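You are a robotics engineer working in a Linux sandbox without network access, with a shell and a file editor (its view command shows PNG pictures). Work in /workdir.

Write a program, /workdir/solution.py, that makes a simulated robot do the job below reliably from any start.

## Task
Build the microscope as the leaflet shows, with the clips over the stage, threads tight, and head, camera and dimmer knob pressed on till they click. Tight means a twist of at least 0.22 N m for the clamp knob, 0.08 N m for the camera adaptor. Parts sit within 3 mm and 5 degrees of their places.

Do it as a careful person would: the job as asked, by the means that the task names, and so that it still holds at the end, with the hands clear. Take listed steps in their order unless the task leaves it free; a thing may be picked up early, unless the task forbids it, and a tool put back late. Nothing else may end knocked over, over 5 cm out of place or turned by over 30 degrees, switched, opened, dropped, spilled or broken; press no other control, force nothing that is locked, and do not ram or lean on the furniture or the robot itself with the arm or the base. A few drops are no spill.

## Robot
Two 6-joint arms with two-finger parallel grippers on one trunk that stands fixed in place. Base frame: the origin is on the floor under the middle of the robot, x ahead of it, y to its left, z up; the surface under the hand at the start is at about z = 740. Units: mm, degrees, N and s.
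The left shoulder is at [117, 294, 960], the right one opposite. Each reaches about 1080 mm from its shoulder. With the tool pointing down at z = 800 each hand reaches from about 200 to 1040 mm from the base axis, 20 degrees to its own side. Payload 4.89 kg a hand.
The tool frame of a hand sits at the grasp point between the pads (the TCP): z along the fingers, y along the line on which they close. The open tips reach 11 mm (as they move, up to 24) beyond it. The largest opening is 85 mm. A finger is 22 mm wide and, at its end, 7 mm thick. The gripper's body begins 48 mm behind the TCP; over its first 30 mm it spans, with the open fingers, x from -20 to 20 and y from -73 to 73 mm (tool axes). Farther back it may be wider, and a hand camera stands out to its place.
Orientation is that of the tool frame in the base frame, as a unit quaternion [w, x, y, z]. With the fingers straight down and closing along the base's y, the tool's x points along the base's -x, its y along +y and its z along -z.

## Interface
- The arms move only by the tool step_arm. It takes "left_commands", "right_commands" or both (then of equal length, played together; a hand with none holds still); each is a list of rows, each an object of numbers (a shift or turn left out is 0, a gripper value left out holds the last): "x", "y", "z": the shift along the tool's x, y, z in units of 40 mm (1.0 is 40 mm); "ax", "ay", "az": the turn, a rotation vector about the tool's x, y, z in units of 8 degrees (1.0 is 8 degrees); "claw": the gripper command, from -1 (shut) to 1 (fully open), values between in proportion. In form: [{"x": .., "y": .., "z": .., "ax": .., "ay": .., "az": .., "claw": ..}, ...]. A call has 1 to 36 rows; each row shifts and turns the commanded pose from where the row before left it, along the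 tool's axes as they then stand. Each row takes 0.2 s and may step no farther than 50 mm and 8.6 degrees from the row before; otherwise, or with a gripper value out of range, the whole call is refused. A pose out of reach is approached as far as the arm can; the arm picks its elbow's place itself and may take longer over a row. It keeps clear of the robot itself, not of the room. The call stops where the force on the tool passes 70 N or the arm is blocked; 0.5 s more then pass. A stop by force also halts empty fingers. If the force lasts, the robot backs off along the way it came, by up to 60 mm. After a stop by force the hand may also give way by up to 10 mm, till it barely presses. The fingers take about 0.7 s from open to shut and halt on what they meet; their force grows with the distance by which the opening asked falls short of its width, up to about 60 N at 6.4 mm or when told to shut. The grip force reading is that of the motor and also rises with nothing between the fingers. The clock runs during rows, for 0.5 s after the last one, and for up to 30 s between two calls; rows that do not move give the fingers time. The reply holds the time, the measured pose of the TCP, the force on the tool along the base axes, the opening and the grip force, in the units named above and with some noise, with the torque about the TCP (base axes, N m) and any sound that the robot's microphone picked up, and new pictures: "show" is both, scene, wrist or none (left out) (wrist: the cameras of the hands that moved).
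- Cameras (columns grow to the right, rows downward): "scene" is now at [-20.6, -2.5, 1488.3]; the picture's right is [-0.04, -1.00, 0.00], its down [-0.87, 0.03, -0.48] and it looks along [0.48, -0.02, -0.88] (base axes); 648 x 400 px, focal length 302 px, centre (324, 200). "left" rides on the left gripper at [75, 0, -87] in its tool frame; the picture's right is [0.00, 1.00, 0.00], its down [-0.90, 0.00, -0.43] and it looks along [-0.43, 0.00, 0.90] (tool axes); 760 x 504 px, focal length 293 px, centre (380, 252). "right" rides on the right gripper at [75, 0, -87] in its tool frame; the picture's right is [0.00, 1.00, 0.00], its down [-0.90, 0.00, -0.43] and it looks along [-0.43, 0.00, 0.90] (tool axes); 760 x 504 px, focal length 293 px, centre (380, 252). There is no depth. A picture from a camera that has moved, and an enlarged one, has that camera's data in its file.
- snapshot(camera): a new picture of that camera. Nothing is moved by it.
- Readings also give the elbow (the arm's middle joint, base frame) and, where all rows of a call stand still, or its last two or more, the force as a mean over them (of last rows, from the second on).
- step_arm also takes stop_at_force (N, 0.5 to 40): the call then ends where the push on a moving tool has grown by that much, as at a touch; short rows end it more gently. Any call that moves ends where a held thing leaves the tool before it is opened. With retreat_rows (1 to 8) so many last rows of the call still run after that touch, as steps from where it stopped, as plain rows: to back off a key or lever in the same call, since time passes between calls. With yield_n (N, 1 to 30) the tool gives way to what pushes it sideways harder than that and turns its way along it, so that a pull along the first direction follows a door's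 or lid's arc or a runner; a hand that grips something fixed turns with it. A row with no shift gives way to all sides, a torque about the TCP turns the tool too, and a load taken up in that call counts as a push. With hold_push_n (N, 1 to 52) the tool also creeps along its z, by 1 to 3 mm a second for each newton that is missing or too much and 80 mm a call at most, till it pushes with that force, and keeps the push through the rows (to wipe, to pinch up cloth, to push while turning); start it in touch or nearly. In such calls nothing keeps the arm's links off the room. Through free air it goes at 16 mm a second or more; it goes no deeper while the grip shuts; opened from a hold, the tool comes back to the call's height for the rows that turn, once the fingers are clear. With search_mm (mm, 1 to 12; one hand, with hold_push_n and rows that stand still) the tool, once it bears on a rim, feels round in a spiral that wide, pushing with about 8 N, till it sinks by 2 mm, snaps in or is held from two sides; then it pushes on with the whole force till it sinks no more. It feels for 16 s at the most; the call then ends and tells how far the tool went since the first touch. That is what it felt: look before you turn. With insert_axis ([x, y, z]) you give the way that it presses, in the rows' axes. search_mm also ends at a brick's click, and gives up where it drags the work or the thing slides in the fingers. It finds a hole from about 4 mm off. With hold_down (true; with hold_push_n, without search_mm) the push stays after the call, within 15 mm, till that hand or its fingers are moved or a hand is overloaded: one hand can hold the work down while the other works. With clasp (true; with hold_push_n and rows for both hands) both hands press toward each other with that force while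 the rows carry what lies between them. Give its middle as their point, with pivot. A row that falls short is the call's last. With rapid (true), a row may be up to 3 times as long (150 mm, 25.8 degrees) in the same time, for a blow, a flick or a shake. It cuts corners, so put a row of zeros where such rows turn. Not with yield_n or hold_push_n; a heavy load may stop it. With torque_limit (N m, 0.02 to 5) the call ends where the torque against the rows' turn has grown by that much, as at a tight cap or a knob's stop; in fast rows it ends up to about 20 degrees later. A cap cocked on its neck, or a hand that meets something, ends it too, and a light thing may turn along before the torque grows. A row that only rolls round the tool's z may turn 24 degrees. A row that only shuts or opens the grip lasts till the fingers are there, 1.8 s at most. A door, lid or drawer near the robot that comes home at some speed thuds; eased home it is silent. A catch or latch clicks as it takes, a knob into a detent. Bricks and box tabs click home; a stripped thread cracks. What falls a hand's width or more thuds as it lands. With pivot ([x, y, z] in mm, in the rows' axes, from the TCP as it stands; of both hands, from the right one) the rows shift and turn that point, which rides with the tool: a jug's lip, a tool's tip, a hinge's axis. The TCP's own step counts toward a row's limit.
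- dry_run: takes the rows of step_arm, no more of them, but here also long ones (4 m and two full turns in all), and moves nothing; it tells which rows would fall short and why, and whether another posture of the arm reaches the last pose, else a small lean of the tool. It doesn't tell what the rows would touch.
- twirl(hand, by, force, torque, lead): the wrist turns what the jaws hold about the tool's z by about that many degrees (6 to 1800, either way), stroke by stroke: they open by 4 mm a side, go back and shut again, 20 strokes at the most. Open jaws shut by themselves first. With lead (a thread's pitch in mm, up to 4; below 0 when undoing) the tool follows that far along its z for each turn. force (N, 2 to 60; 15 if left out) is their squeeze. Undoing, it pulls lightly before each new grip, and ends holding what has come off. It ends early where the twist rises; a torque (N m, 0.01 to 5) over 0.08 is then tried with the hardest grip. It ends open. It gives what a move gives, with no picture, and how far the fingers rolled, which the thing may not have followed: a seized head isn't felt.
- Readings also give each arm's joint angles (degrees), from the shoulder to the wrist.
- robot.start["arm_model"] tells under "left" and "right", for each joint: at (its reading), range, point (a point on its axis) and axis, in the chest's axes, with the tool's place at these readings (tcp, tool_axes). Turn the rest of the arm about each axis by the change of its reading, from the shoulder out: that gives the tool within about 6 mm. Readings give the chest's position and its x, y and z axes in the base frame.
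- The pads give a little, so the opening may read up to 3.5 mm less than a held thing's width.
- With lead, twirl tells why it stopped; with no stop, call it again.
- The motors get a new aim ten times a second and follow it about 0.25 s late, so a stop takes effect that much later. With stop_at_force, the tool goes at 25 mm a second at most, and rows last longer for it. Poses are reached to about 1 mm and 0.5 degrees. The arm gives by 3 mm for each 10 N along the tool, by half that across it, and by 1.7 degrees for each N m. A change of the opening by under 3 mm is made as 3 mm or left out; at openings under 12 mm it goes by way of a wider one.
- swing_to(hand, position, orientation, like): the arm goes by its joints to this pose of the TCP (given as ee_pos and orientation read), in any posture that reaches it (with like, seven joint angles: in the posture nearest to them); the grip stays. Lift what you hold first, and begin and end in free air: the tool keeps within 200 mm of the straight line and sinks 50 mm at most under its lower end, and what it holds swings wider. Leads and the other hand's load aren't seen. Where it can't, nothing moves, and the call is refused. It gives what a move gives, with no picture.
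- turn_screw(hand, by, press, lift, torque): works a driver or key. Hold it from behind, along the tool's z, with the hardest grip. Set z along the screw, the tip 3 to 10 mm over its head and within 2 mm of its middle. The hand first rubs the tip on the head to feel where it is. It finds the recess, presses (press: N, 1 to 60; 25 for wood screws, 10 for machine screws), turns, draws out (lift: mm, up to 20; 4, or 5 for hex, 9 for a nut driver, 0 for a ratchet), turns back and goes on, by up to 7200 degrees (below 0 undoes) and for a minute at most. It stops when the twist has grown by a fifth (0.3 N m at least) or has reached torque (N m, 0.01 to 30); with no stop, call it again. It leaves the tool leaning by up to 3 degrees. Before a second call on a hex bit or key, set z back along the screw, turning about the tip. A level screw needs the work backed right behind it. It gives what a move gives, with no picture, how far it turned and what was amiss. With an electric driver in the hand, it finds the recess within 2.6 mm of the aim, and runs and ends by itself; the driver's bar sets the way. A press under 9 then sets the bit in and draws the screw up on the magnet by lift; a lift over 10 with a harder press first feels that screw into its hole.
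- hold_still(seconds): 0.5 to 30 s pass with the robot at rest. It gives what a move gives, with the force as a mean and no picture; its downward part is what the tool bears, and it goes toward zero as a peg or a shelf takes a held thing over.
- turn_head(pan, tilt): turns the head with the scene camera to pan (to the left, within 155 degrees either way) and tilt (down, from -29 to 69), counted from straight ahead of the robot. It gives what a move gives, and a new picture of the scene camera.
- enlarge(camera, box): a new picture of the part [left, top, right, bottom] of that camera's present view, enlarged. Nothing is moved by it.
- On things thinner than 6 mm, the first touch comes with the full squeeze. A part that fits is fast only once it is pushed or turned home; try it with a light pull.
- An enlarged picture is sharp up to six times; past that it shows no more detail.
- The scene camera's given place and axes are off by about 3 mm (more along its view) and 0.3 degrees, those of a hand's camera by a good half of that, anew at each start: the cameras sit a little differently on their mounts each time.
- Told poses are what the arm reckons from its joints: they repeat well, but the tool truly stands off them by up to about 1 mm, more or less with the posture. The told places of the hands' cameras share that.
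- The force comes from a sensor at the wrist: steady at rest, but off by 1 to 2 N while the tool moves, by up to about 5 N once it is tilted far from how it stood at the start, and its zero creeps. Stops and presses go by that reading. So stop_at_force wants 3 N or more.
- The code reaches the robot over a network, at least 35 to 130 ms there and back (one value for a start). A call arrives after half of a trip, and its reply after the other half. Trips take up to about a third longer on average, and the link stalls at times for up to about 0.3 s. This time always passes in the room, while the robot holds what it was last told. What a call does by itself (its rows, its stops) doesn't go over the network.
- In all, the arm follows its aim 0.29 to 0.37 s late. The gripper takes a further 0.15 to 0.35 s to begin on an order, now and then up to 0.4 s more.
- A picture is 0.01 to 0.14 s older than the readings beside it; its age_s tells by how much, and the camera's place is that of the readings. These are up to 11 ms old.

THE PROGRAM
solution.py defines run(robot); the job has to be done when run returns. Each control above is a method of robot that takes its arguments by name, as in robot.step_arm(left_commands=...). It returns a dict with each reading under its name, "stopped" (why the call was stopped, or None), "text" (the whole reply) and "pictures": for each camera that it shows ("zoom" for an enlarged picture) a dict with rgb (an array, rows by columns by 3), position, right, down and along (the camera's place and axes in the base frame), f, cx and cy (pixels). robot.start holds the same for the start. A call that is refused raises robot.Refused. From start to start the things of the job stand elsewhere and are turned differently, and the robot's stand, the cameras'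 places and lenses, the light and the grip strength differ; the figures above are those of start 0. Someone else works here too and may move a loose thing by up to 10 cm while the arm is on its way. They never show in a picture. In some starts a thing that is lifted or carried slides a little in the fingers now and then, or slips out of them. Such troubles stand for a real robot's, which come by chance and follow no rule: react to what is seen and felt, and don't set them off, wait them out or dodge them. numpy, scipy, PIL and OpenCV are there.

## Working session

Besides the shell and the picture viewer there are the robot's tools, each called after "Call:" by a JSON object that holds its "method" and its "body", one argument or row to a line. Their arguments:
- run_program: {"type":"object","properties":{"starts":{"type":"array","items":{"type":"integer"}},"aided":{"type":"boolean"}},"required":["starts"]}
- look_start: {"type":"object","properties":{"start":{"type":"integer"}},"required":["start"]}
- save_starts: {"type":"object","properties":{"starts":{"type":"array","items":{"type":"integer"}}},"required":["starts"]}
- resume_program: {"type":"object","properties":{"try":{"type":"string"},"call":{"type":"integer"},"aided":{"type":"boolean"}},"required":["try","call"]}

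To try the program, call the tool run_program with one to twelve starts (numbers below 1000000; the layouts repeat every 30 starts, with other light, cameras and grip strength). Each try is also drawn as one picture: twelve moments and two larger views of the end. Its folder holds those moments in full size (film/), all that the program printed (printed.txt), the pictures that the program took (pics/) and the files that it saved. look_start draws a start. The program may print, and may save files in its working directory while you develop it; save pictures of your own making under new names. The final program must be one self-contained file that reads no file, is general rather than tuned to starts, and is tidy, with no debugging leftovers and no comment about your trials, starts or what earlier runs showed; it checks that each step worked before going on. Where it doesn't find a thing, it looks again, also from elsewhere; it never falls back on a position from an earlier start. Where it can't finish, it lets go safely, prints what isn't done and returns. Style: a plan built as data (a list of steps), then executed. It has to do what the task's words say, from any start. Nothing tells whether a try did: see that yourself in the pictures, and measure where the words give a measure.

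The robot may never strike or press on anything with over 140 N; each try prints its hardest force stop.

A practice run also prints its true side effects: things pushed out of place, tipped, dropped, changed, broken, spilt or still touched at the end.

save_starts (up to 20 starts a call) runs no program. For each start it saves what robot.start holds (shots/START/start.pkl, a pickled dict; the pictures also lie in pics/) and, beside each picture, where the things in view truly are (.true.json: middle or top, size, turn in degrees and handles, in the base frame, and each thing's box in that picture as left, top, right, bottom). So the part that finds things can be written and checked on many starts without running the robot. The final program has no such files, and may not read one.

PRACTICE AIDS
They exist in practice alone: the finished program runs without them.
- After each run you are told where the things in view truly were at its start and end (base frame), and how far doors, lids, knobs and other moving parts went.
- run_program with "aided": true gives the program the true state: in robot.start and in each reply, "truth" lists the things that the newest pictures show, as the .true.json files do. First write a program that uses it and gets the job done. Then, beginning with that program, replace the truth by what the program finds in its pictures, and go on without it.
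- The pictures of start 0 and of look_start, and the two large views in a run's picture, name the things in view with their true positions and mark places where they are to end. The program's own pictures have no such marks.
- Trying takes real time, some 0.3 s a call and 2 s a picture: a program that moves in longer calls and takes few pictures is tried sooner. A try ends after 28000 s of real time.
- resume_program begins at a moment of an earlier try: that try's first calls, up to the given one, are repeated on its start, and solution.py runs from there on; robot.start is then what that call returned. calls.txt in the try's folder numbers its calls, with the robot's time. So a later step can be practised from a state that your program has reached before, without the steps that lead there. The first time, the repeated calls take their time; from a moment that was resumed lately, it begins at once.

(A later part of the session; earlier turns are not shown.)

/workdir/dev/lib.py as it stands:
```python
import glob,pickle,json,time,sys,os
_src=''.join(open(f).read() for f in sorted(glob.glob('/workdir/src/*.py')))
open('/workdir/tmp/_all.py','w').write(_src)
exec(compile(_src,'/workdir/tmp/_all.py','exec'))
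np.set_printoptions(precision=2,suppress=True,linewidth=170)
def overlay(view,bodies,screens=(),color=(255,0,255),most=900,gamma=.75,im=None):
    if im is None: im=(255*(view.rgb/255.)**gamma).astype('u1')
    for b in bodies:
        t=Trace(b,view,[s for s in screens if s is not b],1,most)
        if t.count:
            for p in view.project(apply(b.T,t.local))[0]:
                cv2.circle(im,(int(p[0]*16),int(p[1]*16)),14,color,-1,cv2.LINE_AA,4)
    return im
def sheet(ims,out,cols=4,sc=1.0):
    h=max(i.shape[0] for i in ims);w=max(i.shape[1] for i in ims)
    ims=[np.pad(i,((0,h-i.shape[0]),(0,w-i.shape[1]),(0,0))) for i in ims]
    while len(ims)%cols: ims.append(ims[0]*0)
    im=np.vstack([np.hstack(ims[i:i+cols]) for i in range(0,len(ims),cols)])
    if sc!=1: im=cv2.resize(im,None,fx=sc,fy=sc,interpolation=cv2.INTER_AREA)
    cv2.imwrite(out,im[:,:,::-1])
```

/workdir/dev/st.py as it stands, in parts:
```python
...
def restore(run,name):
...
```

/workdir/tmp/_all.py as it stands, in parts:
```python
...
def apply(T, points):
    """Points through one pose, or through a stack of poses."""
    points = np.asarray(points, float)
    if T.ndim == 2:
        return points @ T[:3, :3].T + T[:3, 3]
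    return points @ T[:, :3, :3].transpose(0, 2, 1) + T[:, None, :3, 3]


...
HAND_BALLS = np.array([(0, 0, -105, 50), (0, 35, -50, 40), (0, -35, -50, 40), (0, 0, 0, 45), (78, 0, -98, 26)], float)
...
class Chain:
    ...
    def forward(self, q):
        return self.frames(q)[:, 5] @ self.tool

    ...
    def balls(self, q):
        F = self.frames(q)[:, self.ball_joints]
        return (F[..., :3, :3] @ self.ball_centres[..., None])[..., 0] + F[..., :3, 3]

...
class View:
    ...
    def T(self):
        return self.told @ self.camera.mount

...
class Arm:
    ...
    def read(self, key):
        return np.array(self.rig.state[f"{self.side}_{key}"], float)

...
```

```bash
cd /workdir && for s in 3 13 19; do echo "=== $s"; grep -v ' track \| line up \| hover \| grip \| inspect True' runs/013_start$s/log.txt | sed -n '/^== 2 /,/^== 4 /p' | cut -c1-190; done; grep -n "eye cup" -A6 src/c_kit.py | head -30; grep -n "STAND" -B1 -A6 src/d_arm.py | head -60
```

```text
=== 3
== 2 left stage clip call 124 t 234 real 329
 245s move left w 14.40 open 28.40 cost 18.21 slants [46. 45.] tip [-0.1  1.5 26.3] cam -82 to [570. -24. 757.] 0
 270s load [0.36, 0.39, 0.38, 0.26, 0.35] 470 [-0.45  0.68 -1.48] [-1.22  0.53 -0.73] ERR [-0.2 -0.2 -0.2] tilt 2 1 yaw 0.30 PRIOR [ 0.2 -1.1  0.9] [12]
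 274s touch 12.15 14 [-0.1 -0.7  1.2]
   # 143 step_arm 10 3 | the left tool went since the first touch: [0.4, 0.3, -1.4] / stopped in row 3 (left hand): it sank and bears again, or is held from two sides; the commanded pose is 
 290s searched -0.93 [-0.5 -0.6  1.9]
 292s down -1.04 [ 0.3 -1.   2.6]
 295s check [0.27, 0.16, 0.1, 0.06] 379 [0.06 0.29 0.08] [-0.29  0.32 -6.8 ] ERR [ 0.6  1.6 -0.6] tilt 0 0 yaw 0.90 [13]
 295s move right w 14.40 open 28.40 cost 5.45 slants [0. 0.] tip [ 0.   0.  25.3] cam 93 to [571. -25. 757.] 0
 324s check [0.4, 0.36, 0.11, 0.13] 212 [-0.2  -0.13  0.09] [ 0.16 -0.1  -1.32] ERR [ 1.7  0.9 -0.6] tilt 0 0 yaw 1.50 [15]
== 3 right stage clip call 162 t 324 real 498
 340s move right w 14.40 open 28.40 cost 18.29 slants [41. 45.] tip [-0.2  1.5 26.3] cam 137 to [ 571. -123.  757.] 0
 374s load [0.32, 0.38, 0.34, 0.33, 0.37] 371 [ 1.87  0.73 -0.88] [-0.47 -1.62 -1.8 ] ERR [ 0.3  1.6 -0. ] tilt 2 4 yaw 0.00 PRIOR [-1.4  0.9  0.3] [18]
 380s touch 0.55 14 [-0.4  1.5  4. ]
 381s down 0.52 [0.2 1.  4.1]
 384s check [0.38, 0.17, 0.13, 0.08] 499 [-0.17  0.09  0.19] [ 0.32 -0.51 -1.1 ] ERR [ 0.4  1.7 -0.5] tilt 1 0 yaw -0.30 [19]
 384s move right w 14.40 open 28.40 cost 5.37 slants [0. 0.] tip [ 0.   0.  25.3] cam -18 to [ 572. -123.  757.] 0
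 415s check [0.33, 0.23, 0.08, 0.08] 237 [-0.09  0.16  0.02] [-0.2  -0.36 -9.59] ERR [ 1.3  2.1 -0.7] tilt 0 0 yaw 0.50 [21]
 415s move right w 14.40 open 28.40 cost 4.76 slants [0. 0.] tip [ 0.   0.  25.3] cam -93 to [ 572. -123.  757.] 0
 433s check [0.25, 0.23, 0.12, 0.11] 216 [ 0.17  0.08 -0.08] [-0.29  0.17  0.07] ERR [ 1.3  2.  -0.8] tilt 0 0 yaw 1.10 [23]
== 4 long spacer call 217 t 433 real 670
=== 13
== 2 left stage clip call 141 t 288 real 407
 299s move right w 1.20 open 15.20 cost 12.54 slants [19.  1.] tip [28.  -4.7 23.7] cam -6 to [ 805. -212.  756.] 89
 350s move right w 14.40 open 28.40 cost 17.02 slants [61. 30.] tip [-0.4  4.5 25. ] cam 83 to [520.  74. 757.] 0
 376s load [0.34, 0.35, 0.34, 0.34, 0.34] 481 [-0.33 -0.77 -0.62] [-0.59 -0.17  2.21] ERR [-1.6 -1.9 -1.5] tilt 2 4 yaw -5.20 PRIOR [-1.  -1.1 -0.5] [16]
 382s touch 1.19 14 [0.9 0.8 0.7]
 384s down 0.96 [0.4 0.7 0.6]
 387s check [0.42, 0.4, 0.13, 0.14] 491 [-0.26  0.11  0.18] [ 0.16 -0.13  5.05] ERR [-0.9 -0.7 -0.6] tilt 0 0 yaw 0.40 [17]
 387s move left w 14.40 open 28.40 cost 5.25 slants [0. 0.] tip [ 0.   0.  25.3] cam -87 to [519.  73. 757.] 0
 421s check [0.31, 0.33, 0.16, 0.16] 217 [-0.3  -0.02  0.12] [-0.16 -0.31 -4.23] ERR [-0.1 -1.2 -0.7] tilt 0 0 yaw 0.90 [19]
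 421s move left w 14.40 open 28.40 cost 4.71 slants [0. 0.] tip [ 0.   0.  25.3] cam 94 to [521.  75. 757.] 0
 441s check [0.4, 0.37, 0.15, 0.16] 193 [-0.17 -0.17 -0.15] [ 0.21 -0.02 -1.22] ERR [ 0.3 -1.4 -1. ] tilt 0 0 yaw -0.90 [21]
== 3 right stage clip call 214 t 441 real 636
 448s move right w 14 open 28.00 cost 11.03 slants [0. 1.] tip [ 0.2 -3.  10.5] cam -75 to [ 799. -218.  756.] 90
 496s move right w 14.40 open 28.40 cost 13.91 slants [61. 30.] tip [-0.4  4.5 25. ] cam -149 to [520. -26. 757.] 0
 522s load [0.34, 0.36, 0.36, 0.37, 0.36] 494 [-2.05 -0.71 -0.56] [-0.27 -0.51  1.04] ERR [-0.5 -0.2 -1.2] tilt 1 2 yaw -2.40 PRIOR [ 1.5  0.7 -0.5] [26]
 528s touch 0.64 14 [0.6 0.4 0.8]
 530s down 0.45 [0.9 0.4 1.4]
 533s check [0.4, 0.4, 0.12, 0.12] 474 [ 0.31 -0.27  0.37] [-0.13 -0.16  0.54] ERR [-0.5 -0.3 -0.5] tilt 0 0 yaw -1.10 [27]
== 4 long spacer call 259 t 533 real 753
=== 19
== 2 left stage clip call 127 t 242 real 339
 254s move left w 14.40 open 28.40 cost 6.16 slants [ 6. 15.] tip [ 1.5  0.  24.8] cam 64 to [469.  75. 757.] 0
 276s load [0.41, 0.4, 0.28, 0.35, 0.39] 449 [-1.01  0.07  1.1 ] [ 0.22 -0.59 -0.9 ] ERR [-0.8 -0.8 -0.8] tilt 1 1 yaw 1.50 PRIOR [ 0.  -0.9 -1.7] [12]
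 282s touch 0.86 14 [-0.1  0.5  4.2]
 283s down 0.46 [1.1 0.3 0.7]
 286s check [0.35, 0.36, 0.12, 0.06] 487 [-0.07  0.12  0.4 ] [-0.13  0.05 -1.13] ERR [-1.4  0.  -0.5] tilt 0 0 yaw 0.20 [13]
== 3 right stage clip call 153 t 286 real 403
 300s move right w 14 open 28.00 cost 10.89 slants [3. 0.] tip [ 0.2 -3.  10.5] cam 104 to [ 734. -214.  756.] 90
 344s move right w 14.40 open 28.40 cost 11.49 slants [28. 45.] tip [-3.1 -5.1 32.3] cam 176 to [469. -25. 757.] 0
 353s TROUBLE the stage clip is no longer where it was
 357s move right w 14.40 open 28.40 cost 14.09 slants [62. 30.] tip [-0.3  4.5 25. ] cam -149 to [469. -25. 757.] 0
 382s load [0.36, 0.37, 0.38, 0.38, 0.27] 420 [-0.93  1.34  1.62] [ 0.16 -0.18 -1.15] ERR [-0.8  2.7 -0.5] tilt 1 2 yaw 1.10 PRIOR [ 0.2  1.2 -2.4] [20]
 386s touch 12.80 14 [ 1.2 -1.   1.2]
   # 196 step_arm 10 3 | the right tool went since the first touch: [0.4, -0.8, -0.1] / stopped in row 3 (right hand): it sank and bears again, or is held from two sides; the commanded pose 
 393s searched 0.67 [ 0.4 -0.5  2.4]
 395s down 0.66 [ 1.6 -1.   2. ]
 398s check [0.4, 0.1, 0.13, 0.13] 475 [ 0.17 -0.59  0.4 ] [-0.51  0.15 -1.01] ERR [-0.3  2.2 -0.5] tilt 1 0 yaw 0.90 [21]
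== 4 long spacer call 202 t 398 real 551
82:        Shape("eye cup", [lathe(
83-            (13.35, 0, GREY), (16.4, 0), (16.4, 8), (17.5, 8.1), (17.5, 17.4), (16.9, 18), (12.5, 18), (10.5, 16),
84-            (10.5, 10), (13.35, 10))], 0),
85-        rack("clip rack", (26, 90), 16, 3.35, 15),
86-        rack("tube rack", (35, 101), 6, 11.5, 4),
87-        rack("eyepiece rack", (31, 101), 6, 9.5, 4),
88-        Shape("head rack", [block((48, 48), 0, 12, GREY, 3, 1, hole=31, floor=4)], 90, tips=False),
16-                      block((14, 20), 0, 50, OTHER, at=frame((0.9, 0, 0.43), Y, (35, 0, -126)))], spacing=8)
17:STAND = Shape("stand", [block((330, 1100), -223, -163, OTHER)], spacing=50)
18-HAND_BALLS = np.array([(0, 0, -105, 50), (0, 35, -50, 40), (0, -35, -50, 40), (0, 0, 0, 45), (78, 0, -98, 26)], float)
19-
20-
21-def tip_reach(opening):
22-    """How far beyond the TCP the finger tips are."""
23-    return math.sqrt(57.5 ** 2 - (opening / 2 - 5.7) ** 2) - 33.0
```

```bash
cd /workdir && for s in 3 13 19; do echo "=== $s"; grep  '^==\|touch\|down\|search\|pressed\|twirl\|#' runs/013_start$s/log.txt | sed -n '/^== [09] /,/^== \(1\|14\) /p' | grep -v '^== 1[04]' | cut -c1-150; done
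```

```text
=== 3
== 0 dimmer knob call 67 t 112 real 176
 174s touch 7.12 10 [ 0.1 -0.6 -0.3]
 176s down 1.42 [0.4 0.  1.7]
   # 94 step_arm 40 | heard: snap
 188s pressed 0.80 snap
== 1 stage plate call 99 t 192 real 270
== 9 clamp knob call 355 t 698 real 1122
 738s touch 7.74 12 [ 1.9 -0.7  1.6]
   # 376 twirl left 1260 25 0.33 1.25 | fingers rolled: 1140.0 / strokes: 7
 808s twirl 3.54 [ 0.06  0.11 -0.01]
   # 377 twirl left 1260 25 0.33 1.25 | fingers rolled: 900.0 / strokes: 6
 876s twirl 2.15 [0.14 0.02 0.  ]
   # 378 twirl left 1260 25 0.33 1.25 | fingers rolled: 129.0 / strokes: 3 / stopped: the twist at the wrist rose to the torque asked for
 903s twirl 2.04 [ 0.1   0.05 -0.01]
 943s touch 33.01 30 [-0.4 -3.  -3. ]
   # 403 step_arm 10 3 | the right tool went since the first touch: [-0.5, -5.0, -15.8] / stopped in row 3 (right hand): it sank and bears again, or i
 950s searched 10.65 [-0.1  0.3 -2.9]
 952s down 8.54 [ 0.4  2.1 -4.3]
   # 405 step_arm 10 6 | the right tool went since the first touch: [-0.7, 1.0, -11.5] / stopped in row 3 (right hand): it sank and bears again, or is
 958s searched -2.87 [ 0.2  0.3 -0.5]
 960s down -3.20 [-1.8 -0.3  8.6]
== 11 head call 411 t 963 real 1724
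 1000s touch 1.94 10 [-0.1 -0.3 -1.1]
 1002s down 1.82 [-0.3  0.  -2. ]
   # 439 step_arm 40 | heard: snap
 1016s pressed 0.38 snap
== 12 camera adaptor call 444 t 1019 real 1813
 1088s touch 6.76 8.50 [-1.   0.2  0. ]
   # 478 step_arm 10 3 | the right tool went since the first touch: [-0.7, 1.2, -0.4]
 1106s searched 2.66 [-0.1 -5.6  8.4]
   # 479 twirl right 1260 25 0.12 1.25 | fingers rolled: 880.0 / strokes: 6
 1172s twirl 1.86 [-0.02 -0.1  -0.02]
   # 480 twirl right 1260 25 0.12 1.25 | fingers rolled: 187.0 / strokes: 4 / stopped: the twist at the wrist rose to the torque asked for
 1207s twirl 2.18 [-0.11 -0.03  0.  ]
== 13 camera call 485 t 1210 real 2188
 1245s touch 1.56 10 [-0.6  0.   1. ]
   # 505 step_arm 14 | heard: snap
 1247s down 0.26 [-0.8  0.1 -0.7]
=== 13
== 0 dimmer knob call 67 t 112 real 165
 220s touch 8.14 10 [ 0.1 -0.1 -0.1]
   # 102 step_arm 10 3 | the right tool went since the first touch: [0.1, -0.8, 0.1] / stopped in row 3 (right hand): it sank and bears again, or is h
 226s searched 2.23 [-0.5  0.1  0.8]
 228s down 2.23 [-0.1  0.1  0.5]
   # 112 step_arm 40 | heard: snap
 240s pressed 0.91 snap
== 1 stage plate call 117 t 244 real 349
== 9 clamp knob call 392 t 760 real 1099
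 798s touch 7.28 12 [ 0.5  0.3 -0.4]
   # 414 twirl left 1260 25 0.33 1.25 | fingers rolled: 1080.0 / strokes: 7
 867s twirl 3.80 [-0.01 -0.08  0.  ]
   # 415 twirl left 1260 25 0.33 1.25 | fingers rolled: 900.0 / strokes: 6
 933s twirl 0.78 [-0.04 -0.03 -0.02]
   # 416 twirl left 1260 25 0.33 1.25 | fingers rolled: 204.0 / strokes: 4 / stopped: the twist at the wrist rose to the torque asked for
 970s twirl 0.09 [ 0.08 -0.07 -0.02]
 1017s touch 11.75 30 [-0.1 -0.2 -3. ]
 1020s down 0.46 [ 0.7 -0.4 -2.8]
== 11 head call 446 t 1023 real 1656
 1060s touch 1.83 10 [ 0.1 -0.8 -2.7]
 1062s down 1.77 [ 0.4 -0.6 -1.7]
   # 474 step_arm 40 | heard: snap
 1076s pressed 0.50 snap
== 12 camera adaptor call 479 t 1079 real 1751
 1150s touch 3.03 8.50 [-0.7  0.2  0. ]
   # 514 twirl right 1260 25 0.12 1.25 | fingers rolled: 1048.0 / strokes: 8 / stopped: the twist at the wrist rose to the torque asked for
 1226s twirl 2.32 [ 0.02  0.05 -0.01]
== 13 camera call 519 t 1229 real 2045
 1270s touch 1.52 10 [-0.8 -0.8  3.7]
 1272s down 1.52 [ 0.3 -0.3  0.9]
   # 547 step_arm 40 | heard: snap
 1285s pressed 0.79 snap
=== 19
== 0 dimmer knob call 67 t 112 real 158
 174s touch 8.38 10 [-0.6  0.   1.4]
   # 85 step_arm 10 3 | the right tool went since the first touch: [-0.3, -0.4, -6.3] / stopped in row 3 (right hand): it sank and bears again, or is 
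 177s searched 2.09 [-0.3 -0.9  2.1]
 179s down 2.09 [ 0.2 -0.2  1.2]
   # 95 step_arm 40 | heard: snap
 191s pressed 0.89 snap
== 1 stage plate call 100 t 195 real 276
== 9 clamp knob call 337 t 656 real 929
 694s touch 7.43 12 [1.  0.2 1.1]
   # 358 twirl right 1260 25 0.33 1.25 | fingers rolled: 1060.0 / strokes: 7
 764s twirl 4.45 [ 0.04  0.05 -0.01]
   # 359 twirl right 1260 25 0.33 1.25 | fingers rolled: 900.0 / strokes: 6
 832s twirl 2.63 [ 0.03  0.04 -0.01]
   # 360 twirl right 1260 25 0.33 1.25 | fingers rolled: 252.0 / strokes: 4 / stopped: the twist at the wrist rose to the torque asked for
 871s twirl 2.85 [ 0.    0.03 -0.02]
 912s touch 12.65 30 [ 0.1 -0.2 -0.9]
 915s down 0.35 [ 0.8  0.1 -0.1]
== 11 head call 389 t 918 real 1464
 957s touch 1.87 10 [ 1.8  0.2 -1.1]
 958s down 1.75 [0.8 0.5 0.3]
   # 417 step_arm 40 | heard: snap
 972s pressed 0.16 snap
== 12 camera adaptor call 422 t 976 real 1560
 1044s touch 3.05 8.50 [0.5 0.1 1.5]
   # 457 twirl right 1260 25 0.12 1.25 | fingers rolled: 1050.0 / strokes: 8 / stopped: the twist at the wrist rose to the torque asked for
 1121s twirl 2.55 [ 0.04 -0.02 -0.02]
== 13 camera call 462 t 1124 real 1880
 1162s touch 1.40 10 [-0.3 -0.4  1.8]
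 1163s down 1.30 [ 0.1 -0.6  2.5]
   # 492 step_arm 40 | heard: snap
 1177s pressed 0.65 snap
```

```bash
cd /workdir && sed -n '/^== 10 /,/^== 11 /p' runs/013_start3/log.txt | cut -c1-220; cat dev/v.py; sed -n 1,141p src/d_arm.py
```

```text
== 10 zoom body call 383 t 906 real 1584
 917s inspect True [ 404.  -110.5  786.4] 0.30 ERR [-1.6 -1.4 -0.6] tilt 0 0 yaw 0.50 [49]
 917s move right w 54 open 68.00 cost 3.40 slants [0. 0.] tip [ 0.   0.  52.5] cam 90 to [545. -74. 833.] 0
 920s hover 0.40 [ 0.02 -0.16 -0.06] 0.12 ERR [-1.5 -1.5 -0.7] tilt 0 0 yaw 0.40 [50]
 925s grip 54.00 54 41.7 [-1.   0.3  3.1]
 939s track 0.41 403 [1.49 1.69 0.  ] -0.09
 939s track 0.39 111 [-0.03 -0.24  0.  ] -0.03
 939s line up 0.36 241 [-1.68 -1.45  0.31]
 939s load [0.18, 0.18, 0.18, 0.13, 0.23] 471 [  0.58  -1.33 -15.16] [-0.16 -2.23  0.11] ERR [ 1.1 -1.4 -3.7] tilt 2 1 yaw -0.40 PRIOR [ 0.6 -0.9 11.5] [51]
 943s touch 33.01 30 [-0.4 -3.  -3. ]
   # 403 step_arm 10 3 | the right tool went since the first touch: [-0.5, -5.0, -15.8] / stopped in row 3 (right hand): it sank and bears again, or is held from two sides; the commanded pose is now the measured one
 950s searched 10.65 [-0.1  0.3 -2.9]
 952s down 8.54 [ 0.4  2.1 -4.3]
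   # 405 step_arm 10 6 | the right tool went since the first touch: [-0.7, 1.0, -11.5] / stopped in row 3 (right hand): it sank and bears again, or is held from two sides; the commanded pose is now the measured one
 958s searched -2.87 [ 0.2  0.3 -0.5]
 960s down -3.20 [-1.8 -0.3  8.6]
 963s track 0.43 359 [0.35 0.29 0.  ] 0.23
 963s track 0.51 48 [0.55 0.01 0.  ] -0.16
 963s line up 0.46 153 [-1.09 -1.89 -0.76]
 963s check [0.36, 0.37, 0.26, 0.2, 0.17, 0.14, 0.08, 0.14] 597 [-0.62  0.21  0.76] [ 0.36 -0.03  0.88] ERR [1.1 2.6 0.1] tilt 0 0 yaw 0.90 [52]
== 11 head call 411 t 963 real 1724
# dev/v.py RUN n n n ... -> tmp/a.png
import sys,glob,cv2,numpy as np,os
ims=[];run=None
for a in sys.argv[1:]:
    if '_start' in a: run=a
    else: ims+=[cv2.imread(f) for f in sorted(glob.glob(f'/workdir/runs/{run}/n{int(a):03d}_*.jpg'))]
w=int(os.environ.get('W',506));cols=int(os.environ.get('C',3))
ims=[cv2.resize(i,(w,w*504//760),interpolation=cv2.INTER_AREA) for i in ims]
while len(ims)%cols: ims.append(ims[0]*0)
cv2.imwrite('/workdir/tmp/a.png',np.vstack([np.hstack(ims[i:i+cols]) for i in range(0,len(ims),cols)]))

# ---------------------------------------------------------------------------
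# The gripper, in its tool frame
# ---------------------------------------------------------------------------

WIDEST = 85.0
LENS = frame((-0.4304, 0, 0.9026), (-0.9026, 0, -0.4304), (75, 0, -87))
FINGER = Shape("finger", [block((22, 37.5), -6.4, 0, OTHER, 4, at=shift(z=-18.75) @ SIDEWAYS),
                          block((15, 7), -44, -5.5, OTHER, at=shift(y=9.6)),
                          block((30, 31), -58, -42, OTHER, 1, at=shift(y=17))], spacing=3)
INNER_LINK = Shape("inner link", [block((39, 13), -3, 60, OTHER)], spacing=6)
OUTER_LINK = Shape("outer link", [block((30, 16), -7, 60, OTHER)], spacing=6)
PALM = Shape("palm", [block((40, 54), -80, -48, OTHER, 2), block((62, 90), -104, -72, OTHER, 20),
                      disc(39, -145, -95, OTHER), block((28, 42), -126, -77, OTHER, 2, at=shift(-44)),
                      block((32, 32), -30, -4, OTHER, 2, at=LENS),
                      block((14, 20), 0, 50, OTHER, at=frame((0.9, 0, 0.43), Y, (35, 0, -126)))], spacing=8)
STAND = Shape("stand", [block((330, 1100), -223, -163, OTHER)], spacing=50)
HAND_BALLS = np.array([(0, 0, -105, 50), (0, 35, -50, 40), (0, -35, -50, 40), (0, 0, 0, 45), (78, 0, -98, 26)], float)


def tip_reach(opening):
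    """How far beyond the TCP the finger tips are."""
    return math.sqrt(57.5 ** 2 - (opening / 2 - 5.7) ** 2) - 33.0


def hand_parts(opening, tool=np.eye(4)):
    half, tip = opening / 2, tip_reach(opening)
    swing = math.radians(40) - math.asin((half - 5.7) / 57.5)
    knuckle = np.array([0, 30.6 + 37 * math.cos(swing - 0.2), -83.5 + 37 * math.sin(swing - 0.2)])
    root = np.array([0, 13.2, -77.5])
    side = [(FINGER, shift(0, half, tip)),
            (INNER_LINK, frame((0, half + 7.5, tip - 44.5) - root, Y, root)),
            (OUTER_LINK, frame((0, half + 25.5, tip - 51) - knuckle, Y, knuckle))]
    return [Body(shape, tool @ mirror @ T) for shape, T in side for mirror in (np.eye(4), turn(Z, 180))] + [
        Body(PALM, tool)]



@cache
def hand_skin(opening):
    """Points on the gripper, and how far clear of things each is to stay."""
    parts = hand_parts(opening)
    return (np.concatenate([part.skin for part in parts]),
            np.concatenate([np.full(len(part.shape.skin), 0.0 if part.shape is FINGER else 3.0) for part in parts]))


# ---------------------------------------------------------------------------
# An arm's joints and links
# ---------------------------------------------------------------------------

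class Chain:
    """The six joints of an arm, from the robot's own account of them."""
    FOLDED = 146.0      # the elbow's angle beyond which the arm comes too near itself

    def __init__(self, model, chest):
        self.moving = [i for i, axis in enumerate(model["axis"]) if any(axis)]
        self.rest, self.limits = (np.array(model[key], float)[self.moving] for key in ("at", "range"))
        self.limits[2, 1] = self.FOLDED
        self.limits[4] = 20, 160
        self.points = p = apply(chest, np.array(model["point"])[self.moving])
        self.axes = a = unit(np.array(model["axis"])[self.moving] @ chest[:3, :3].T)
        self.tool = chest @ frame(model["tool_axes"][2], model["tool_axes"][1], model["tcp"])
        inward, down = unit(p[1] - p[0]), self.tool[:3, 2]
        elbow = p[2] + ((p[1] - p[2]) @ inward) * inward
        wrist = p[5] - 100 * down
        links = [(0, p[0] - 165 * Z, p[0] + 65 * Z, 62), (0, p[0], p[1] + 70 * inward, 62),
                 (1, p[1], elbow, 56), (1, p[2] - 55 * inward, elbow + 70 * inward, 62),
                 (2, p[2], p[3], 42), (2, p[3] - 62 * inward, p[3] + 70 * inward, 42),
                 (3, p[4] - 55 * unit(wrist - p[4]), wrist, 42), (4, wrist - 55 * down, p[5], 42)]
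        self.links = [(joint, Shape("link", [disc(r, 0, np.linalg.norm(end - start), OTHER, 8)], spacing=25),
                       moved(align(Z, end - start), start)) for joint, start, end, r in links]
        balls = []
        for joint, start, end, r in links:
            inset = 0.5 * r * unit(end - start)
            count = math.ceil(np.linalg.norm(end - start) / r) + 1
            balls += [(joint, *centre, r + 3) for centre in np.linspace(start + inset, end - inset, count)]
        balls = np.array(balls)
        self.ball_joints, self.ball_centres, self.ball_radii = balls[:, 0].astype(int), balls[:, 1:4], balls[:, 4]

    def frames(self, q):
        """For each set of joint angles, how each link has moved from the rest posture."""
        F = np.zeros((len(q), 6, 4, 4))
        turns = Rotation.from_rotvec(((q - self.rest)[..., None] * self.axes).reshape(-1, 3), degrees=True)
        F[..., :3, :3] = turns.as_matrix().reshape(-1, 6, 3, 3)
        F[..., :3, 3] = self.points - (F[..., :3, :3] @ self.points[..., None])[..., 0]
        F[..., 3, 3] = 1
        for k in range(1, 6):
            F[:, k] = F[:, k - 1] @ F[:, k]
        return F

    def forward(self, q):
        return self.frames(q)[:, 5] @ self.tool

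    def _guess(self, poses):
        q = np.tile([self.rest[0], 10.0, 110.0, 120.0, 90.0, 0.0], (len(poses), 1))
        now, wanted = (apply(T, [[0, 0, -240]])[:, 0] - self.points[0] for T in (self.forward(q), poses))
        swing = np.degrees(np.arctan2(wanted[:, 1], wanted[:, 0]) - np.arctan2(now[:, 1], now[:, 0]))
        q[:, 0] += wrap(swing) * self.axes[0, 2]
        R = self.forward(q)[:, :3, :3].transpose(0, 2, 1) @ poses[:, :3, :3]
        roll = np.degrees(np.arctan2(R[:, 1, 0] - R[:, 0, 1], R[:, 0, 0] + R[:, 1, 1]))
        q[:, 5] = roll * np.sign(self.axes[5] @ self.tool[:3, 2])
        return q

    def solve(self, poses, spare=3.0):
        """Joint angles (elbow up, wrist down) for tool poses, and whether they are within limits."""
        q = self._guess(poses)
        for _ in range(14):
            F = self.frames(q)
            T = F[:, 5] @ self.tool
            miss = np.concatenate([poses[:, :3, 3] - T[:, :3, 3], 300 * np.radians(
                rotvec(poses[:, :3, :3] @ T[:, :3, :3].transpose(0, 2, 1)))], 1)
            if np.abs(miss).max() < 0.01:
                break
            axes = (F[..., :3, :3] @ self.axes[..., None])[..., 0]
            points = (F[..., :3, :3] @ self.points[..., None])[..., 0] + F[..., :3, 3]
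            J = np.concatenate([np.cross(axes, T[:, None, :3, 3] - points), 300 * axes], 2)
            step = np.degrees(np.linalg.solve(J @ J.transpose(0, 2, 1) + 20 * np.eye(6), J @ miss[..., None]))[..., 0]
            q = q + step * np.minimum(1, 25 / (np.abs(step).max(1, keepdims=True) + 1e-9))
        q[:, 5] = wrap(q[:, 5])
        within = ((q > self.limits[:, 0] + spare) & (q < self.limits[:, 1] - spare)).all(1)
        return q, within & (np.abs(miss).max(1) < 0.5)

    def balls(self, q):
        F = self.frames(q)[:, self.ball_joints]
        return (F[..., :3, :3] @ self.ball_centres[..., None])[..., 0] + F[..., :3, 3]

    def self_clearance(self, balls, poses):
        """How far the wrist and the gripper are from the arm's own shoulder, upper arm and forearm."""
        hand = apply(poses, HAND_BALLS[:, :3])
        joints = self.ball_joints

        def least(centres, radii, others):
            apart = np.linalg.norm(centres[:, :, None] - balls[:, None, others], axis=3)
            return (apart - radii[:, None] - self.ball_radii[others]).min((1, 2))

        return np.minimum(least(hand, HAND_BALLS[:, 3], joints <= 2),
                          least(balls[:, joints >= 3], self.ball_radii[joints >= 3], joints <= 1))

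    def bodies(self, q):
        F = self.frames(q[None])[0]
        return [Body(shape, F[joint] @ T) for joint, shape, T in self.links]
```

```bash
cd /workdir && W=760 C=2 python dev/v.py 013_start3 51 013_start19 92 && grep -A14 '^#84 \|^#440 \|^#441 ' runs/013_start0/texts.txt | grep -i 'left_ee\|left_ori\|left_joint\|left_elb\|right_ee\|right_joint\|right_elb\|^#'
```

```text
#84 step_arm {}
left_ee_pos: [150.7, -21.0, 1049.5]
left_orientation: [0.368, -0.12, 0.92, 0.058]
left_joint angles: [82.4, 1.6, 0.0, 110.3, 103.6, 133.1, 100.5]
left_elbow: [55.1, 406.8, 1385.1]
right_ee_pos: [339.1, -24.5, 832.4]
#440 step_arm {}
left_ee_pos: [137.8, -14.0, 1077.8]
left_orientation: [0.333, -0.117, 0.932, 0.079]
left_joint angles: [82.1, -0.3, 0.0, 105.6, 95.0, 128.8, 100.0]
left_elbow: [52.9, 421.1, 1384.8]
right_ee_pos: [395.1, 25.0, 958.4]
#441 step_arm {}
left_ee_pos: [137.6, -14.0, 1236.6]
left_orientation: [0.331, -0.116, 0.933, 0.078]
left_joint angles: [82.1, -1.7, 0.0, 83.6, 71.7, 128.7, 99.9]
left_elbow: [51.1, 432.0, 1385.0]
right_ee_pos: [395.1, 25.1, 958.4]
```

View /workdir/tmp/a.png

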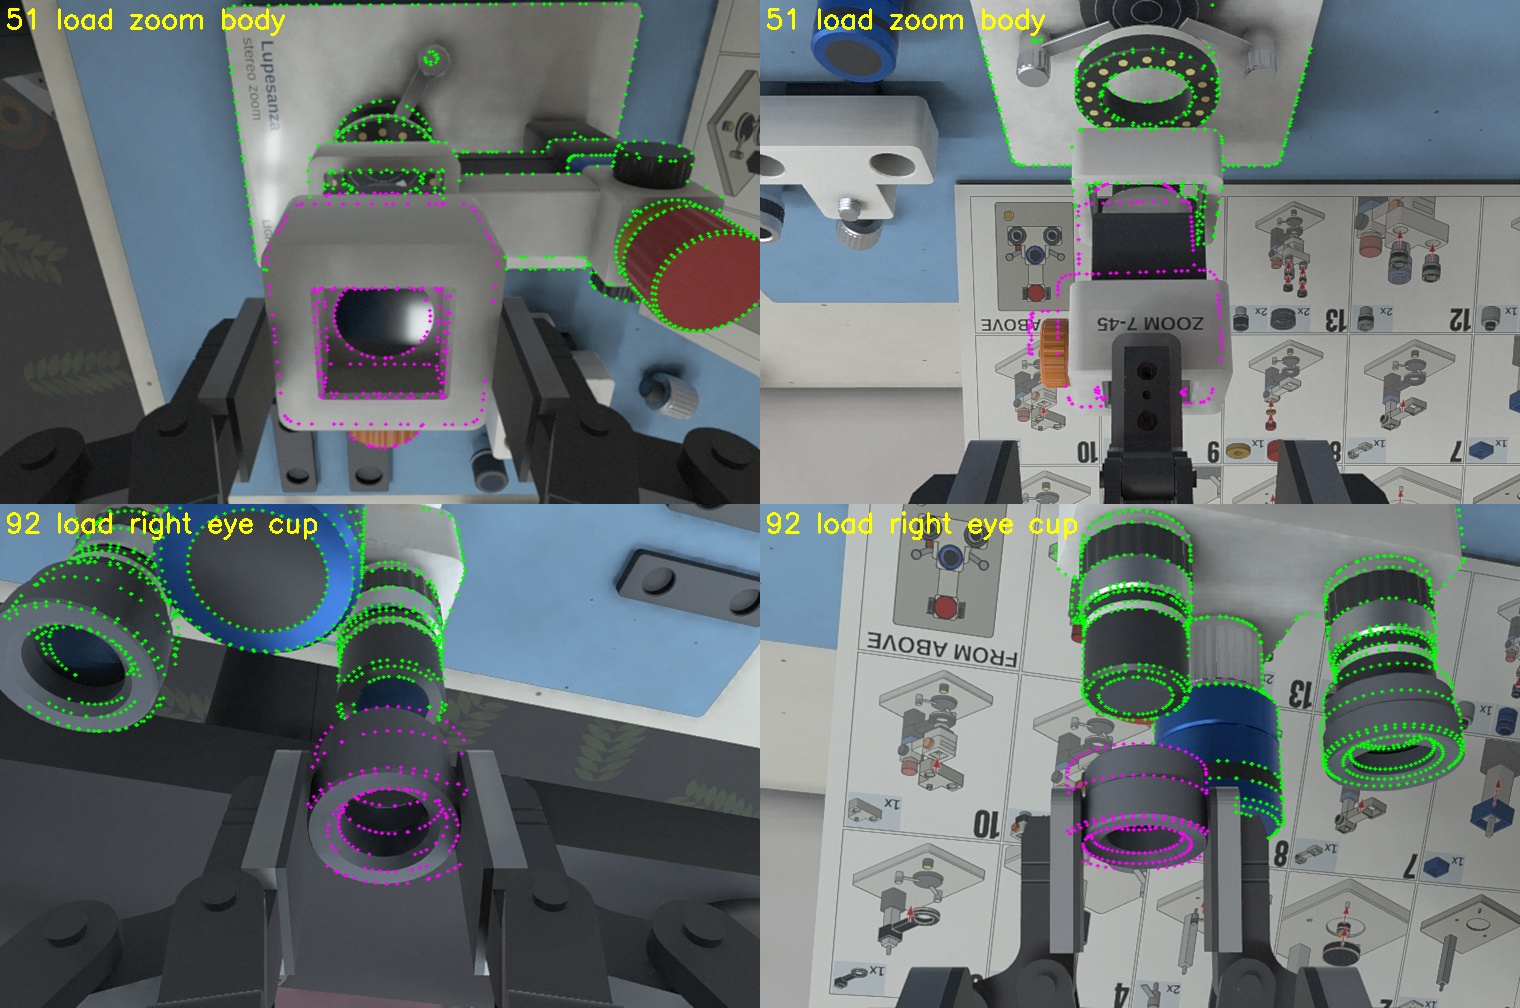

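```bash
cd /workdir && f(){ grep -A16 "^#$2 " runs/$1/texts.txt | grep -i "^#\|$3_opening\|$3_gripper\|^t:\|stopped\|$3_force" | tr '\n' ' ' | cut -c1-330; echo; }; for n in 668 669 670 671 679 680 681; do f 013_start13 $n right; done; for n in 629 630 631 642 643 644; do f 013_start19 $n right; done; for n in 675 676 677 685 686 687 688; do f 013_start19 $n left; done; cat src/e_view.py | sed -n 60,207p
```

```text
#668 step_arm {'stop_at_force': 8} t: 1502.5 right_force: [-0.1, -0.4, -0.5] right_opening: 49.2 right_gripper_force: 0.1 

#669 step_arm {} t: 1504.6 right_force: [0.1, -0.3, -0.2] right_opening: 30.4 

#670 step_arm {} t: 1505.9 right_force: [0.0, -0.1, -0.3] right_opening: 38.8 

#671 step_arm {} t: 1507.6 right_force: [-0.1, -0.5, -0.1] right_opening: 48.8 

#679 step_arm {} t: 1518.2 right_force: [-0.1, -0.4, -0.1] right_opening: 48.8 right_gripper_force: 0.1 

#680 step_arm {'stop_at_force': 8} t: 1520.1 right_force: [0.1, -0.7, -0.4] right_opening: 48.8 right_gripper_force: 0.1 

#681 step_arm {} t: 1522.0 right_force: [0.0, -0.8, 0.3] right_opening: 30.0 

#629 step_arm {'stop_at_force': 8} t: 1433.0 right_force: [0.5, -0.6, 1.2] right_opening: 49.3 right_gripper_force: 0.0 

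#630 step_arm {} t: 1435.2 right_force: [0.4, -0.6, 0.7] right_opening: 30.2 

#631 step_arm {} t: 1436.7 right_force: [0.5, -0.4, 0.8] right_opening: 39.2 

#642 step_arm {} t: 1460.3 right_force: [0.2, -1.2, 0.9] right_opening: 29.2 

#643 step_arm {} t: 1461.5 right_force: [0.3, -1.0, 0.9] right_opening: 29.2 

#644 step_arm {} t: 1463.0 right_force: [0.1, -0.7, -0.1] right_opening: 29.2 right_gripper_force: 5.4 

#675 step_arm {} t: 1525.2 left_force: [-0.3, 0.6, 0.5] left_opening: 29.5 left_gripper_force: 5.0 

#676 step_arm {} t: 1526.5 left_force: [-0.5, 0.5, 0.3] left_opening: 29.5 left_gripper_force: 5.4 

#677 step_arm {} t: 1528.0 left_force: [0.2, 1.3, -0.4] left_opening: 29.5 left_gripper_force: 5.4 

#685 step_arm {'stop_at_force': 5} t: 1541.8 left_force: [0.8, 0.7, 0.1] left_opening: 29.5 left_gripper_force: 5.1 

#686 step_arm {'hold_push_n': 10, 'search_mm': 3} t: 1545.9 left_force: [0.1, 0.7, 1.6] left_opening: 35.3 left_gripper_force: 38.0 

#687 step_arm {'stop_at_force': 14} t: 1547.0 left_force: [-0.6, 0.9, 7.5] left_opening: 35.3 left_gripper_force: 38.2 

#688 step_arm {} t: 1549.1 left_force: [0.5, 0.8, 0.3] left_opening: 40.3 left_gripper_force: 0.0 

    """The edges that a picture shows near those expected of a body."""
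    KEPT = 6

    def __init__(self, body, view, screens, reach, most, wanted=True):
        shape, eye = body.shape, view.eye
        wanted = wanted & view.inside(view.project(apply(body.T, shape.edges))[0], 3)
        chosen = shape.outline(apply(inverse(body.T), eye), most, RNG, wanted)
        points = apply(body.T, shape.edges[chosen])
        pixels, depth = view.project(points)
        keep = np.ones(len(chosen), bool)
        lifted = points + 0.4 * unit(eye - points) + 0.2 * unit(shape.before + shape.after)[chosen] @ body.T[:3, :3].T
        for screen in [*view.screens, *screens]:
            keep[keep] = ~screen.hides(lifted[keep], eye)
        self.view, self.local = view, shape.edges[chosen[keep]]
        self.count = len(self.local)
        if not self.count:
            return
        pixels, self.scale = pixels[keep], depth[keep] / view.f
        ahead = view.project(apply(body.T, self.local + 0.05 * unit(shape.ways[chosen[keep]])))[0]
        along = unit(ahead - pixels)
        self.across = along[:, ::-1] * (1, -1)
        self.start = (pixels * self.across).sum(1)
        self._find(view.tones, pixels, along, int(np.clip(reach / self.scale.mean(), 3, 60)))

    def _find(self, tones, pixels, along, reach):
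        steps = np.arange(-reach - 2, reach + 3)
        line = pixels[:, None] + steps[:, None] * self.across[:, None]
        width = np.clip(0.35 / self.scale.mean(), 1.0, 2.5)
        rows = [cv2.remap(tones, (line + k * width * along[:, None]).astype(np.float32), None,
                          cv2.INTER_LINEAR, borderMode=cv2.BORDER_REPLICATE) for k in (-1, 0, 1)]
        mean = sum(rows) / 3
        slope = np.linalg.norm(mean[:, 2:] - mean[:, :-2], axis=2) / 2
        aslant = np.linalg.norm(rows[2] - rows[0], axis=2)[:, 2:-2] / (2 * width)
        left, middle, right = slope[:, :-2], slope[:, 1:-1], slope[:, 2:]
        noise = 0.008 + 1.5 * np.percentile(slope, 30)
        strength = np.maximum(middle - 1.5 * aslant, 0) * ((middle > left) & (middle >= right))
        strength = strength ** 2 / (strength ** 2 + (2 * noise) ** 2) * (0.7 + 0.3 * np.tanh(8 * strength))
        offset = steps[2:-2] + 0.5 * (left - right) / np.minimum(left + right - 2 * middle, -1e-6)
        best = np.argsort(-strength, axis=1)[:, :self.KEPT]
        self.strength = np.take_along_axis(strength, best, 1)
        self.offset = np.take_along_axis(np.clip(offset, -reach - 1, reach + 1), best, 1)

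    def match(self, T, blur):
        """For each sample: the way to its edge (mm), the belief in it, its place and its normal."""
        points = apply(T, self.local)
        pixels = self.view.project(points)[0]
        gone = (pixels * self.across).sum(1) - self.start
        misses = (self.offset - gone[:, None]) * self.scale[:, None]
        blur = np.maximum(blur, 0.9 * self.scale)[:, None]
        belief = self.strength * np.exp(-0.5 * (misses / blur) ** 2)
        total = belief.sum(1)
        R = self.view.T[:3, :3]
        slant = ((pixels - self.view.centre) * self.across).sum(1) / self.view.f
        normal = np.column_stack([self.across, -slant]) @ R.T
        return (belief * misses).sum(1) / (total + 1e-9), np.minimum(total, 1.0), points, normal


def twist(step, about):
    """The small motion (shift, turn in radians) about a point."""
    return moved(turned(np.eye(4), Rotation.from_rotvec(step[3:]).as_matrix(), about), step[:3])


def slack(shifts, turns, axes=None):
    """How firmly a pose is known beforehand: mm and degrees along the given axes."""
    sigma = np.concatenate([np.broadcast_to(shifts, 3), np.radians(np.broadcast_to(turns, 3))])
    R = np.kron(np.eye(2), np.eye(3) if axes is None else axes[:3, :3])
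    return R @ np.diag(sigma ** -2.0) @ R.T


@dataclass
class Fit:
    T: np.ndarray
    support: float          # the share of the expected edges that the pictures show
    count: int


def fit_motion(bodies, views, screens, reach, prior, pivot, within=math.inf, most=300):
    """The common motion that lays the bodies' edges (those so near to the pivot) on the pictures' edges."""
    motion = np.eye(4)
    wanted = [np.linalg.norm(apply(body.T, body.shape.edges) - pivot, axis=1) < within for body in bodies]
    sights = [(k, view) for k, body in enumerate(bodies) for view in views
              if wanted[k].any() and view.inside(view.project(body.skin)[0]).any()]
    shares = np.array([body.shape.radius * edges.mean() ** 0.5 for body, edges in zip(bodies, wanted)])
    shares = (most * shares / max(shares.max(), 1e-6)).astype(int) + 6
    for stage in np.geomspace(reach / 2, 0.1, 21).reshape(3, -1):
        placed = [Body(body.shape, motion @ body.T) for body in bodies]
        traces = [(k, Trace(placed[k], view, [*screens, *placed[:k], *placed[k + 1:]], 2 * stage[0] + 0.3,
                            shares[k], wanted[k])) for k, view in sights]
        traces = [(k, trace) for k, trace in traces if trace.count > 5]
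        if not traces:
            return Fit(motion, 0.0, 0)
        for blur in np.repeat(stage, 2):
            about = apply(motion, pivot)
            miss, belief, points, normal = (np.concatenate(column) for column in zip(
                *(trace.match(motion @ bodies[k].T, blur) for k, trace in traces)))
            J = np.column_stack([normal, np.cross(points - about, normal)])
            weight = belief / (belief + 0.15) / (12 * (blur ** 2 + 0.04))
            off = np.concatenate([about - pivot, np.radians(rotvec(motion))])
            step = np.linalg.solve((J.T * weight) @ J + prior, J.T @ (weight * miss) - prior @ off)
            motion = twist(step, about) @ motion
    belief = np.concatenate([trace.match(motion @ bodies[k].T, 0.2)[1] for k, trace in traces])
    return Fit(motion, float(belief.mean()), len(belief))


def fit_edges(shape, T, views, screens=(), reach=3.0, prior=None, most=300, pivot=None):
    """The pose near T at which the shape's edges lie on the pictures' edges."""
    body = Body(shape, T)
    fit = fit_motion([body], views, screens, reach, slack(20, 30) if prior is None else prior,
                     body.middle if pivot is None else pivot, most=most)
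    return Fit(fit.T @ T, fit.support, fit.count)


def fit_mounts(bodies, views, screens, reach=4.0, fixed=()):
    """Fit the bodies' poses and the cameras' mounts together to pictures from many sides."""
    bodies = [*bodies, *fixed]
    cameras = list({view.camera.name: view.camera for view in views}.values())
    size = 6 * (len(cameras) + len(bodies))
    support = 0.0
    for stage in np.geomspace(reach / 2, 0.12, 24).reshape(4, -1):
        traces = [(k, Trace(body, view, [b for b in [*bodies, *screens] if b is not body], 2 * stage[0] + 0.3, 400))
                  for k, body in enumerate(bodies) for view in views]
        traces = [(k, trace) for k, trace in traces if trace.count > 10]
        for blur in np.repeat(stage, 2):
            H, g, beliefs = np.eye(size) * 1e-3, np.zeros(size), []
            for c, camera in enumerate(cameras):
                firm = slack(*((3.0, 0.3) if camera.name == "scene" else (1.8, 0.18)))
                off = np.concatenate([camera.mount[:3, 3], np.radians(rotvec(camera.mount))])
                H[6 * c:6 * c + 6, 6 * c:6 * c + 6] += firm
                g[6 * c:6 * c + 6] -= firm @ off
            for k, trace in traces:
                view, body = trace.view, bodies[k]
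                miss, belief, points, normal = trace.match(body.T, blur)
                c, b, R = 6 * cameras.index(view.camera), 6 * (len(cameras) + k), view.T[:3, :3]
                J = np.zeros((len(miss), size))
                J[:, c:c + 6] = -np.column_stack([normal @ R, np.cross(points - view.eye, normal) @ R])
                J[:, b:b + 6] = np.column_stack([normal, np.cross(points - body.middle, normal)]) * (body not in fixed)
                weight = belief / (belief + 0.15) / (40 * (blur ** 2 + 0.04))
                H += (J.T * weight) @ J
                g += J.T @ (weight * miss)
                beliefs.append(belief)
            steps = np.linalg.solve(H, g).reshape(-1, 6)
            for camera, step in zip(cameras, steps):
                camera.mount = camera.mount @ twist(step, np.zeros(3))
            for body, step in zip(bodies, steps[len(cameras):]):
                body.T = twist(step, body.middle) @ body.T
            support = float(np.concatenate(beliefs).mean()) if beliefs else 0.0
    return support
```

```bash
cd /workdir && cat dev/st.py | head -40; cat > dev/t.py <<'E'
exec(open('/workdir/dev/st.py').read())
job=restore('013_start0','s10')
a=job.arms[0]
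for q in ([82.4,1.6,110.3,103.6,133.1,100.5],[82.1,-0.3,105.6,95.0,128.8,100.0],[82.1,-1.7,83.6,71.7,128.7,99.9]):
    q=np.array([q]);b=a.chain.balls(q)[0];T=a.chain.forward(q)[0]
    print(T[:3,3].round())
    for c,r,j in zip(b,a.chain.ball_radii,a.chain.ball_joints):
        if j>=2 and abs(c[1])<220: print('  ',j,c.round(),r)
    print(apply(T,HAND_BALLS[:,:3]).round())
E
OMP_NUM_THREADS=1 python dev/t.py
```

```text
exec(open('/workdir/dev/lib.py').read())
class _R:
    def __init__(s,start): s.start=start
def restore(run,name):
    k=int(run.split('start')[1]);S=pickle.load(open(f'/workdir/runs/{run}/{name}.pkl','rb'));P=S
    if 'job' in S: S=S['job']
    job=Job(_R(pickle.load(open(f'/workdir/shots/{k%30}/start.pkl' if not os.path.exists(f'/workdir/runs/{run}/start.pkl') else f'/workdir/runs/{run}/start.pkl','rb'))))
    B=lambda x:Body(KIT[x[0]],x[1].copy())
    job.furniture=[B(x) for x in S['furniture']];job.loose=[B(x) for x in S['loose']];job.built={k:B(x) for k,x in S['built'].items()}
    cams={c.name:c for c in (job.head,job.arms[0].camera,job.arms[1].camera)}
    for c,(m,t,s) in zip(cams.values(),S['mounts']): c.mount,c.tint,c.seat=m,t,s
    job.todo=[s for s in PLAN if s.name in S['todo']];job.state.update(S['state'])
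    for a,aim,l in zip(job.arms,S['aims'],S['loads']): a.aim=aim;a.load=l and B(l)
    job.views=[]
    shapes={s.name:s for s in (FINGER,INNER_LINK,OUTER_LINK,PALM)}
    for v in P.get('views',[]):
        w=View.__new__(View);w.rgb=cv2.imdecode(v['png'],1);w.camera=cams[v['cam']];w.told=v['told'];w.f=v['f'];w.centre=v['centre'];w.size=np.array(w.rgb.shape[1::-1]);w.screens=[Body(shapes[n],T) for n,T in v['screens']]
        job.views.append(w)
    job.noted=[B(x) for x in P.get('bodies',[])];job.words=P.get('words')
    return job
def why_room(arm,T,opening=None):
    job=arm.rig;poses=T[None];q,ok=arm.chain.solve(poses);balls=arm.chain.balls(q);mv=arm.chain.ball_joints>0;other=arm.other.bodies()
    print('q',q[0].round(),ok,'links/things',clearance(balls[:,mv],arm.chain.ball_radii[mv]+10,job.bodies,35),'links/other',clearance(balls[:,mv],arm.chain.ball_radii[mv]+10,other,35),'hand/other',clearance(apply(poses,HAND_BALLS[:,:3]),HAND_BALLS[:,3]+10,other,35),'self',arm.chain.self_clearance(balls,poses)-15,'hand',hand_room(poses,arm.opening if opening is None else opening,[*job.bodies,*job.stand],arm.load))
[ 151.  -21. 1049.]
   2 [  83.  195. 1299.] 45.0
   2 [  87.  163. 1286.] 45.0
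   2 [  92.  131. 1273.] 45.0
   2 [  96.   98. 1260.] 45.0
   2 [ 100.   66. 1247.] 45.0
   2 [ 143.   52. 1239.] 45.0
   2 [ 121.   49. 1239.] 45.0
   2 [  99.   46. 1239.] 45.0
   2 [  76.   43. 1239.] 45.0
   2 [  54.   40. 1239.] 45.0
   3 [ -28.   63. 1244.] 45.0
   3 [ -24.   36. 1240.] 45.0
   3 [ -20.    8. 1235.] 45.0
   3 [ -16.  -20. 1231.] 45.0
   3 [ -13.  -47. 1227.] 45.0
   4 [ -33.  -75. 1249.] 45.0
   4 [ -14.  -69. 1228.] 45.0
   4 [   5.  -64. 1208.] 45.0
   4 [  24.  -58. 1188.] 45.0
   4 [  42.  -53. 1167.] 45.0
[[  81.  -41. 1125.]
 [ 108.    3. 1086.]
 [ 127.  -64. 1085.]
 [ 151.  -21. 1049.]
 [  31.  -54. 1066.]]
[ 138.  -14. 1078.]
   2 [  83.  201. 1324.] 45.0
   2 [  88.  167. 1315.] 45.0
   2 [  93.  134. 1306.] 45.0
   2 [  97.  100. 1296.] 45.0
   2 [ 102.   67. 1287.] 45.0
   2 [ 145.   52. 1282.] 45.0
   2 [ 123.   49. 1282.] 45.0
   2 [ 101.   46. 1282.] 45.0
   2 [  78.   43. 1282.] 45.0
   2 [  56.   40. 1282.] 45.0
   3 [ -26.   62. 1288.] 45.0
   3 [ -22.   35. 1283.] 45.0
   3 [ -18.    7. 1278.] 45.0
   3 [ -14.  -20. 1273.] 45.0
   3 [ -10.  -48. 1267.] 45.0
   4 [ -28.  -76. 1290.] 45.0
   4 [ -11.  -69. 1268.] 45.0
   4 [   6.  -63. 1247.] 45.0
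   4 [  23.  -57. 1225.] 45.0
   4 [  40.  -50. 1203.] 45.0
[[  75.  -37. 1159.]
 [  99.    9. 1119.]
 [ 118.  -59. 1114.]
 [ 138.  -14. 1078.]
 [  21.  -49. 1104.]]
[ 138.  -14. 1237.]
   2 [  83.  205. 1417.] 45.0
   2 [  88.  171. 1422.] 45.0
   2 [  92.  136. 1427.] 45.0
   2 [  97.  102. 1432.] 45.0
   2 [ 102.   68. 1437.] 45.0
   2 [ 145.   53. 1440.] 45.0
   2 [ 123.   50. 1440.] 45.0
   2 [ 101.   47. 1440.] 45.0
   2 [  78.   44. 1440.] 45.0
   2 [  56.   40. 1440.] 45.0
   3 [ -26.   63. 1446.] 45.0
   3 [ -22.   35. 1441.] 45.0
   3 [ -18.    8. 1436.] 45.0
   3 [ -14.  -20. 1431.] 45.0
   3 [ -10.  -47. 1426.] 45.0
   4 [ -28.  -75. 1449.] 45.0
   4 [ -11.  -69. 1427.] 45.0
   4 [   6.  -63. 1405.] 45.0
   4 [  23.  -56. 1383.] 45.0
   4 [  40.  -50. 1362.] 45.0
[[  75.  -37. 1317.]
 [  98.    9. 1277.]
 [ 117.  -59. 1273.]
 [ 138.  -14. 1237.]
 [  20.  -49. 1262.]]
```

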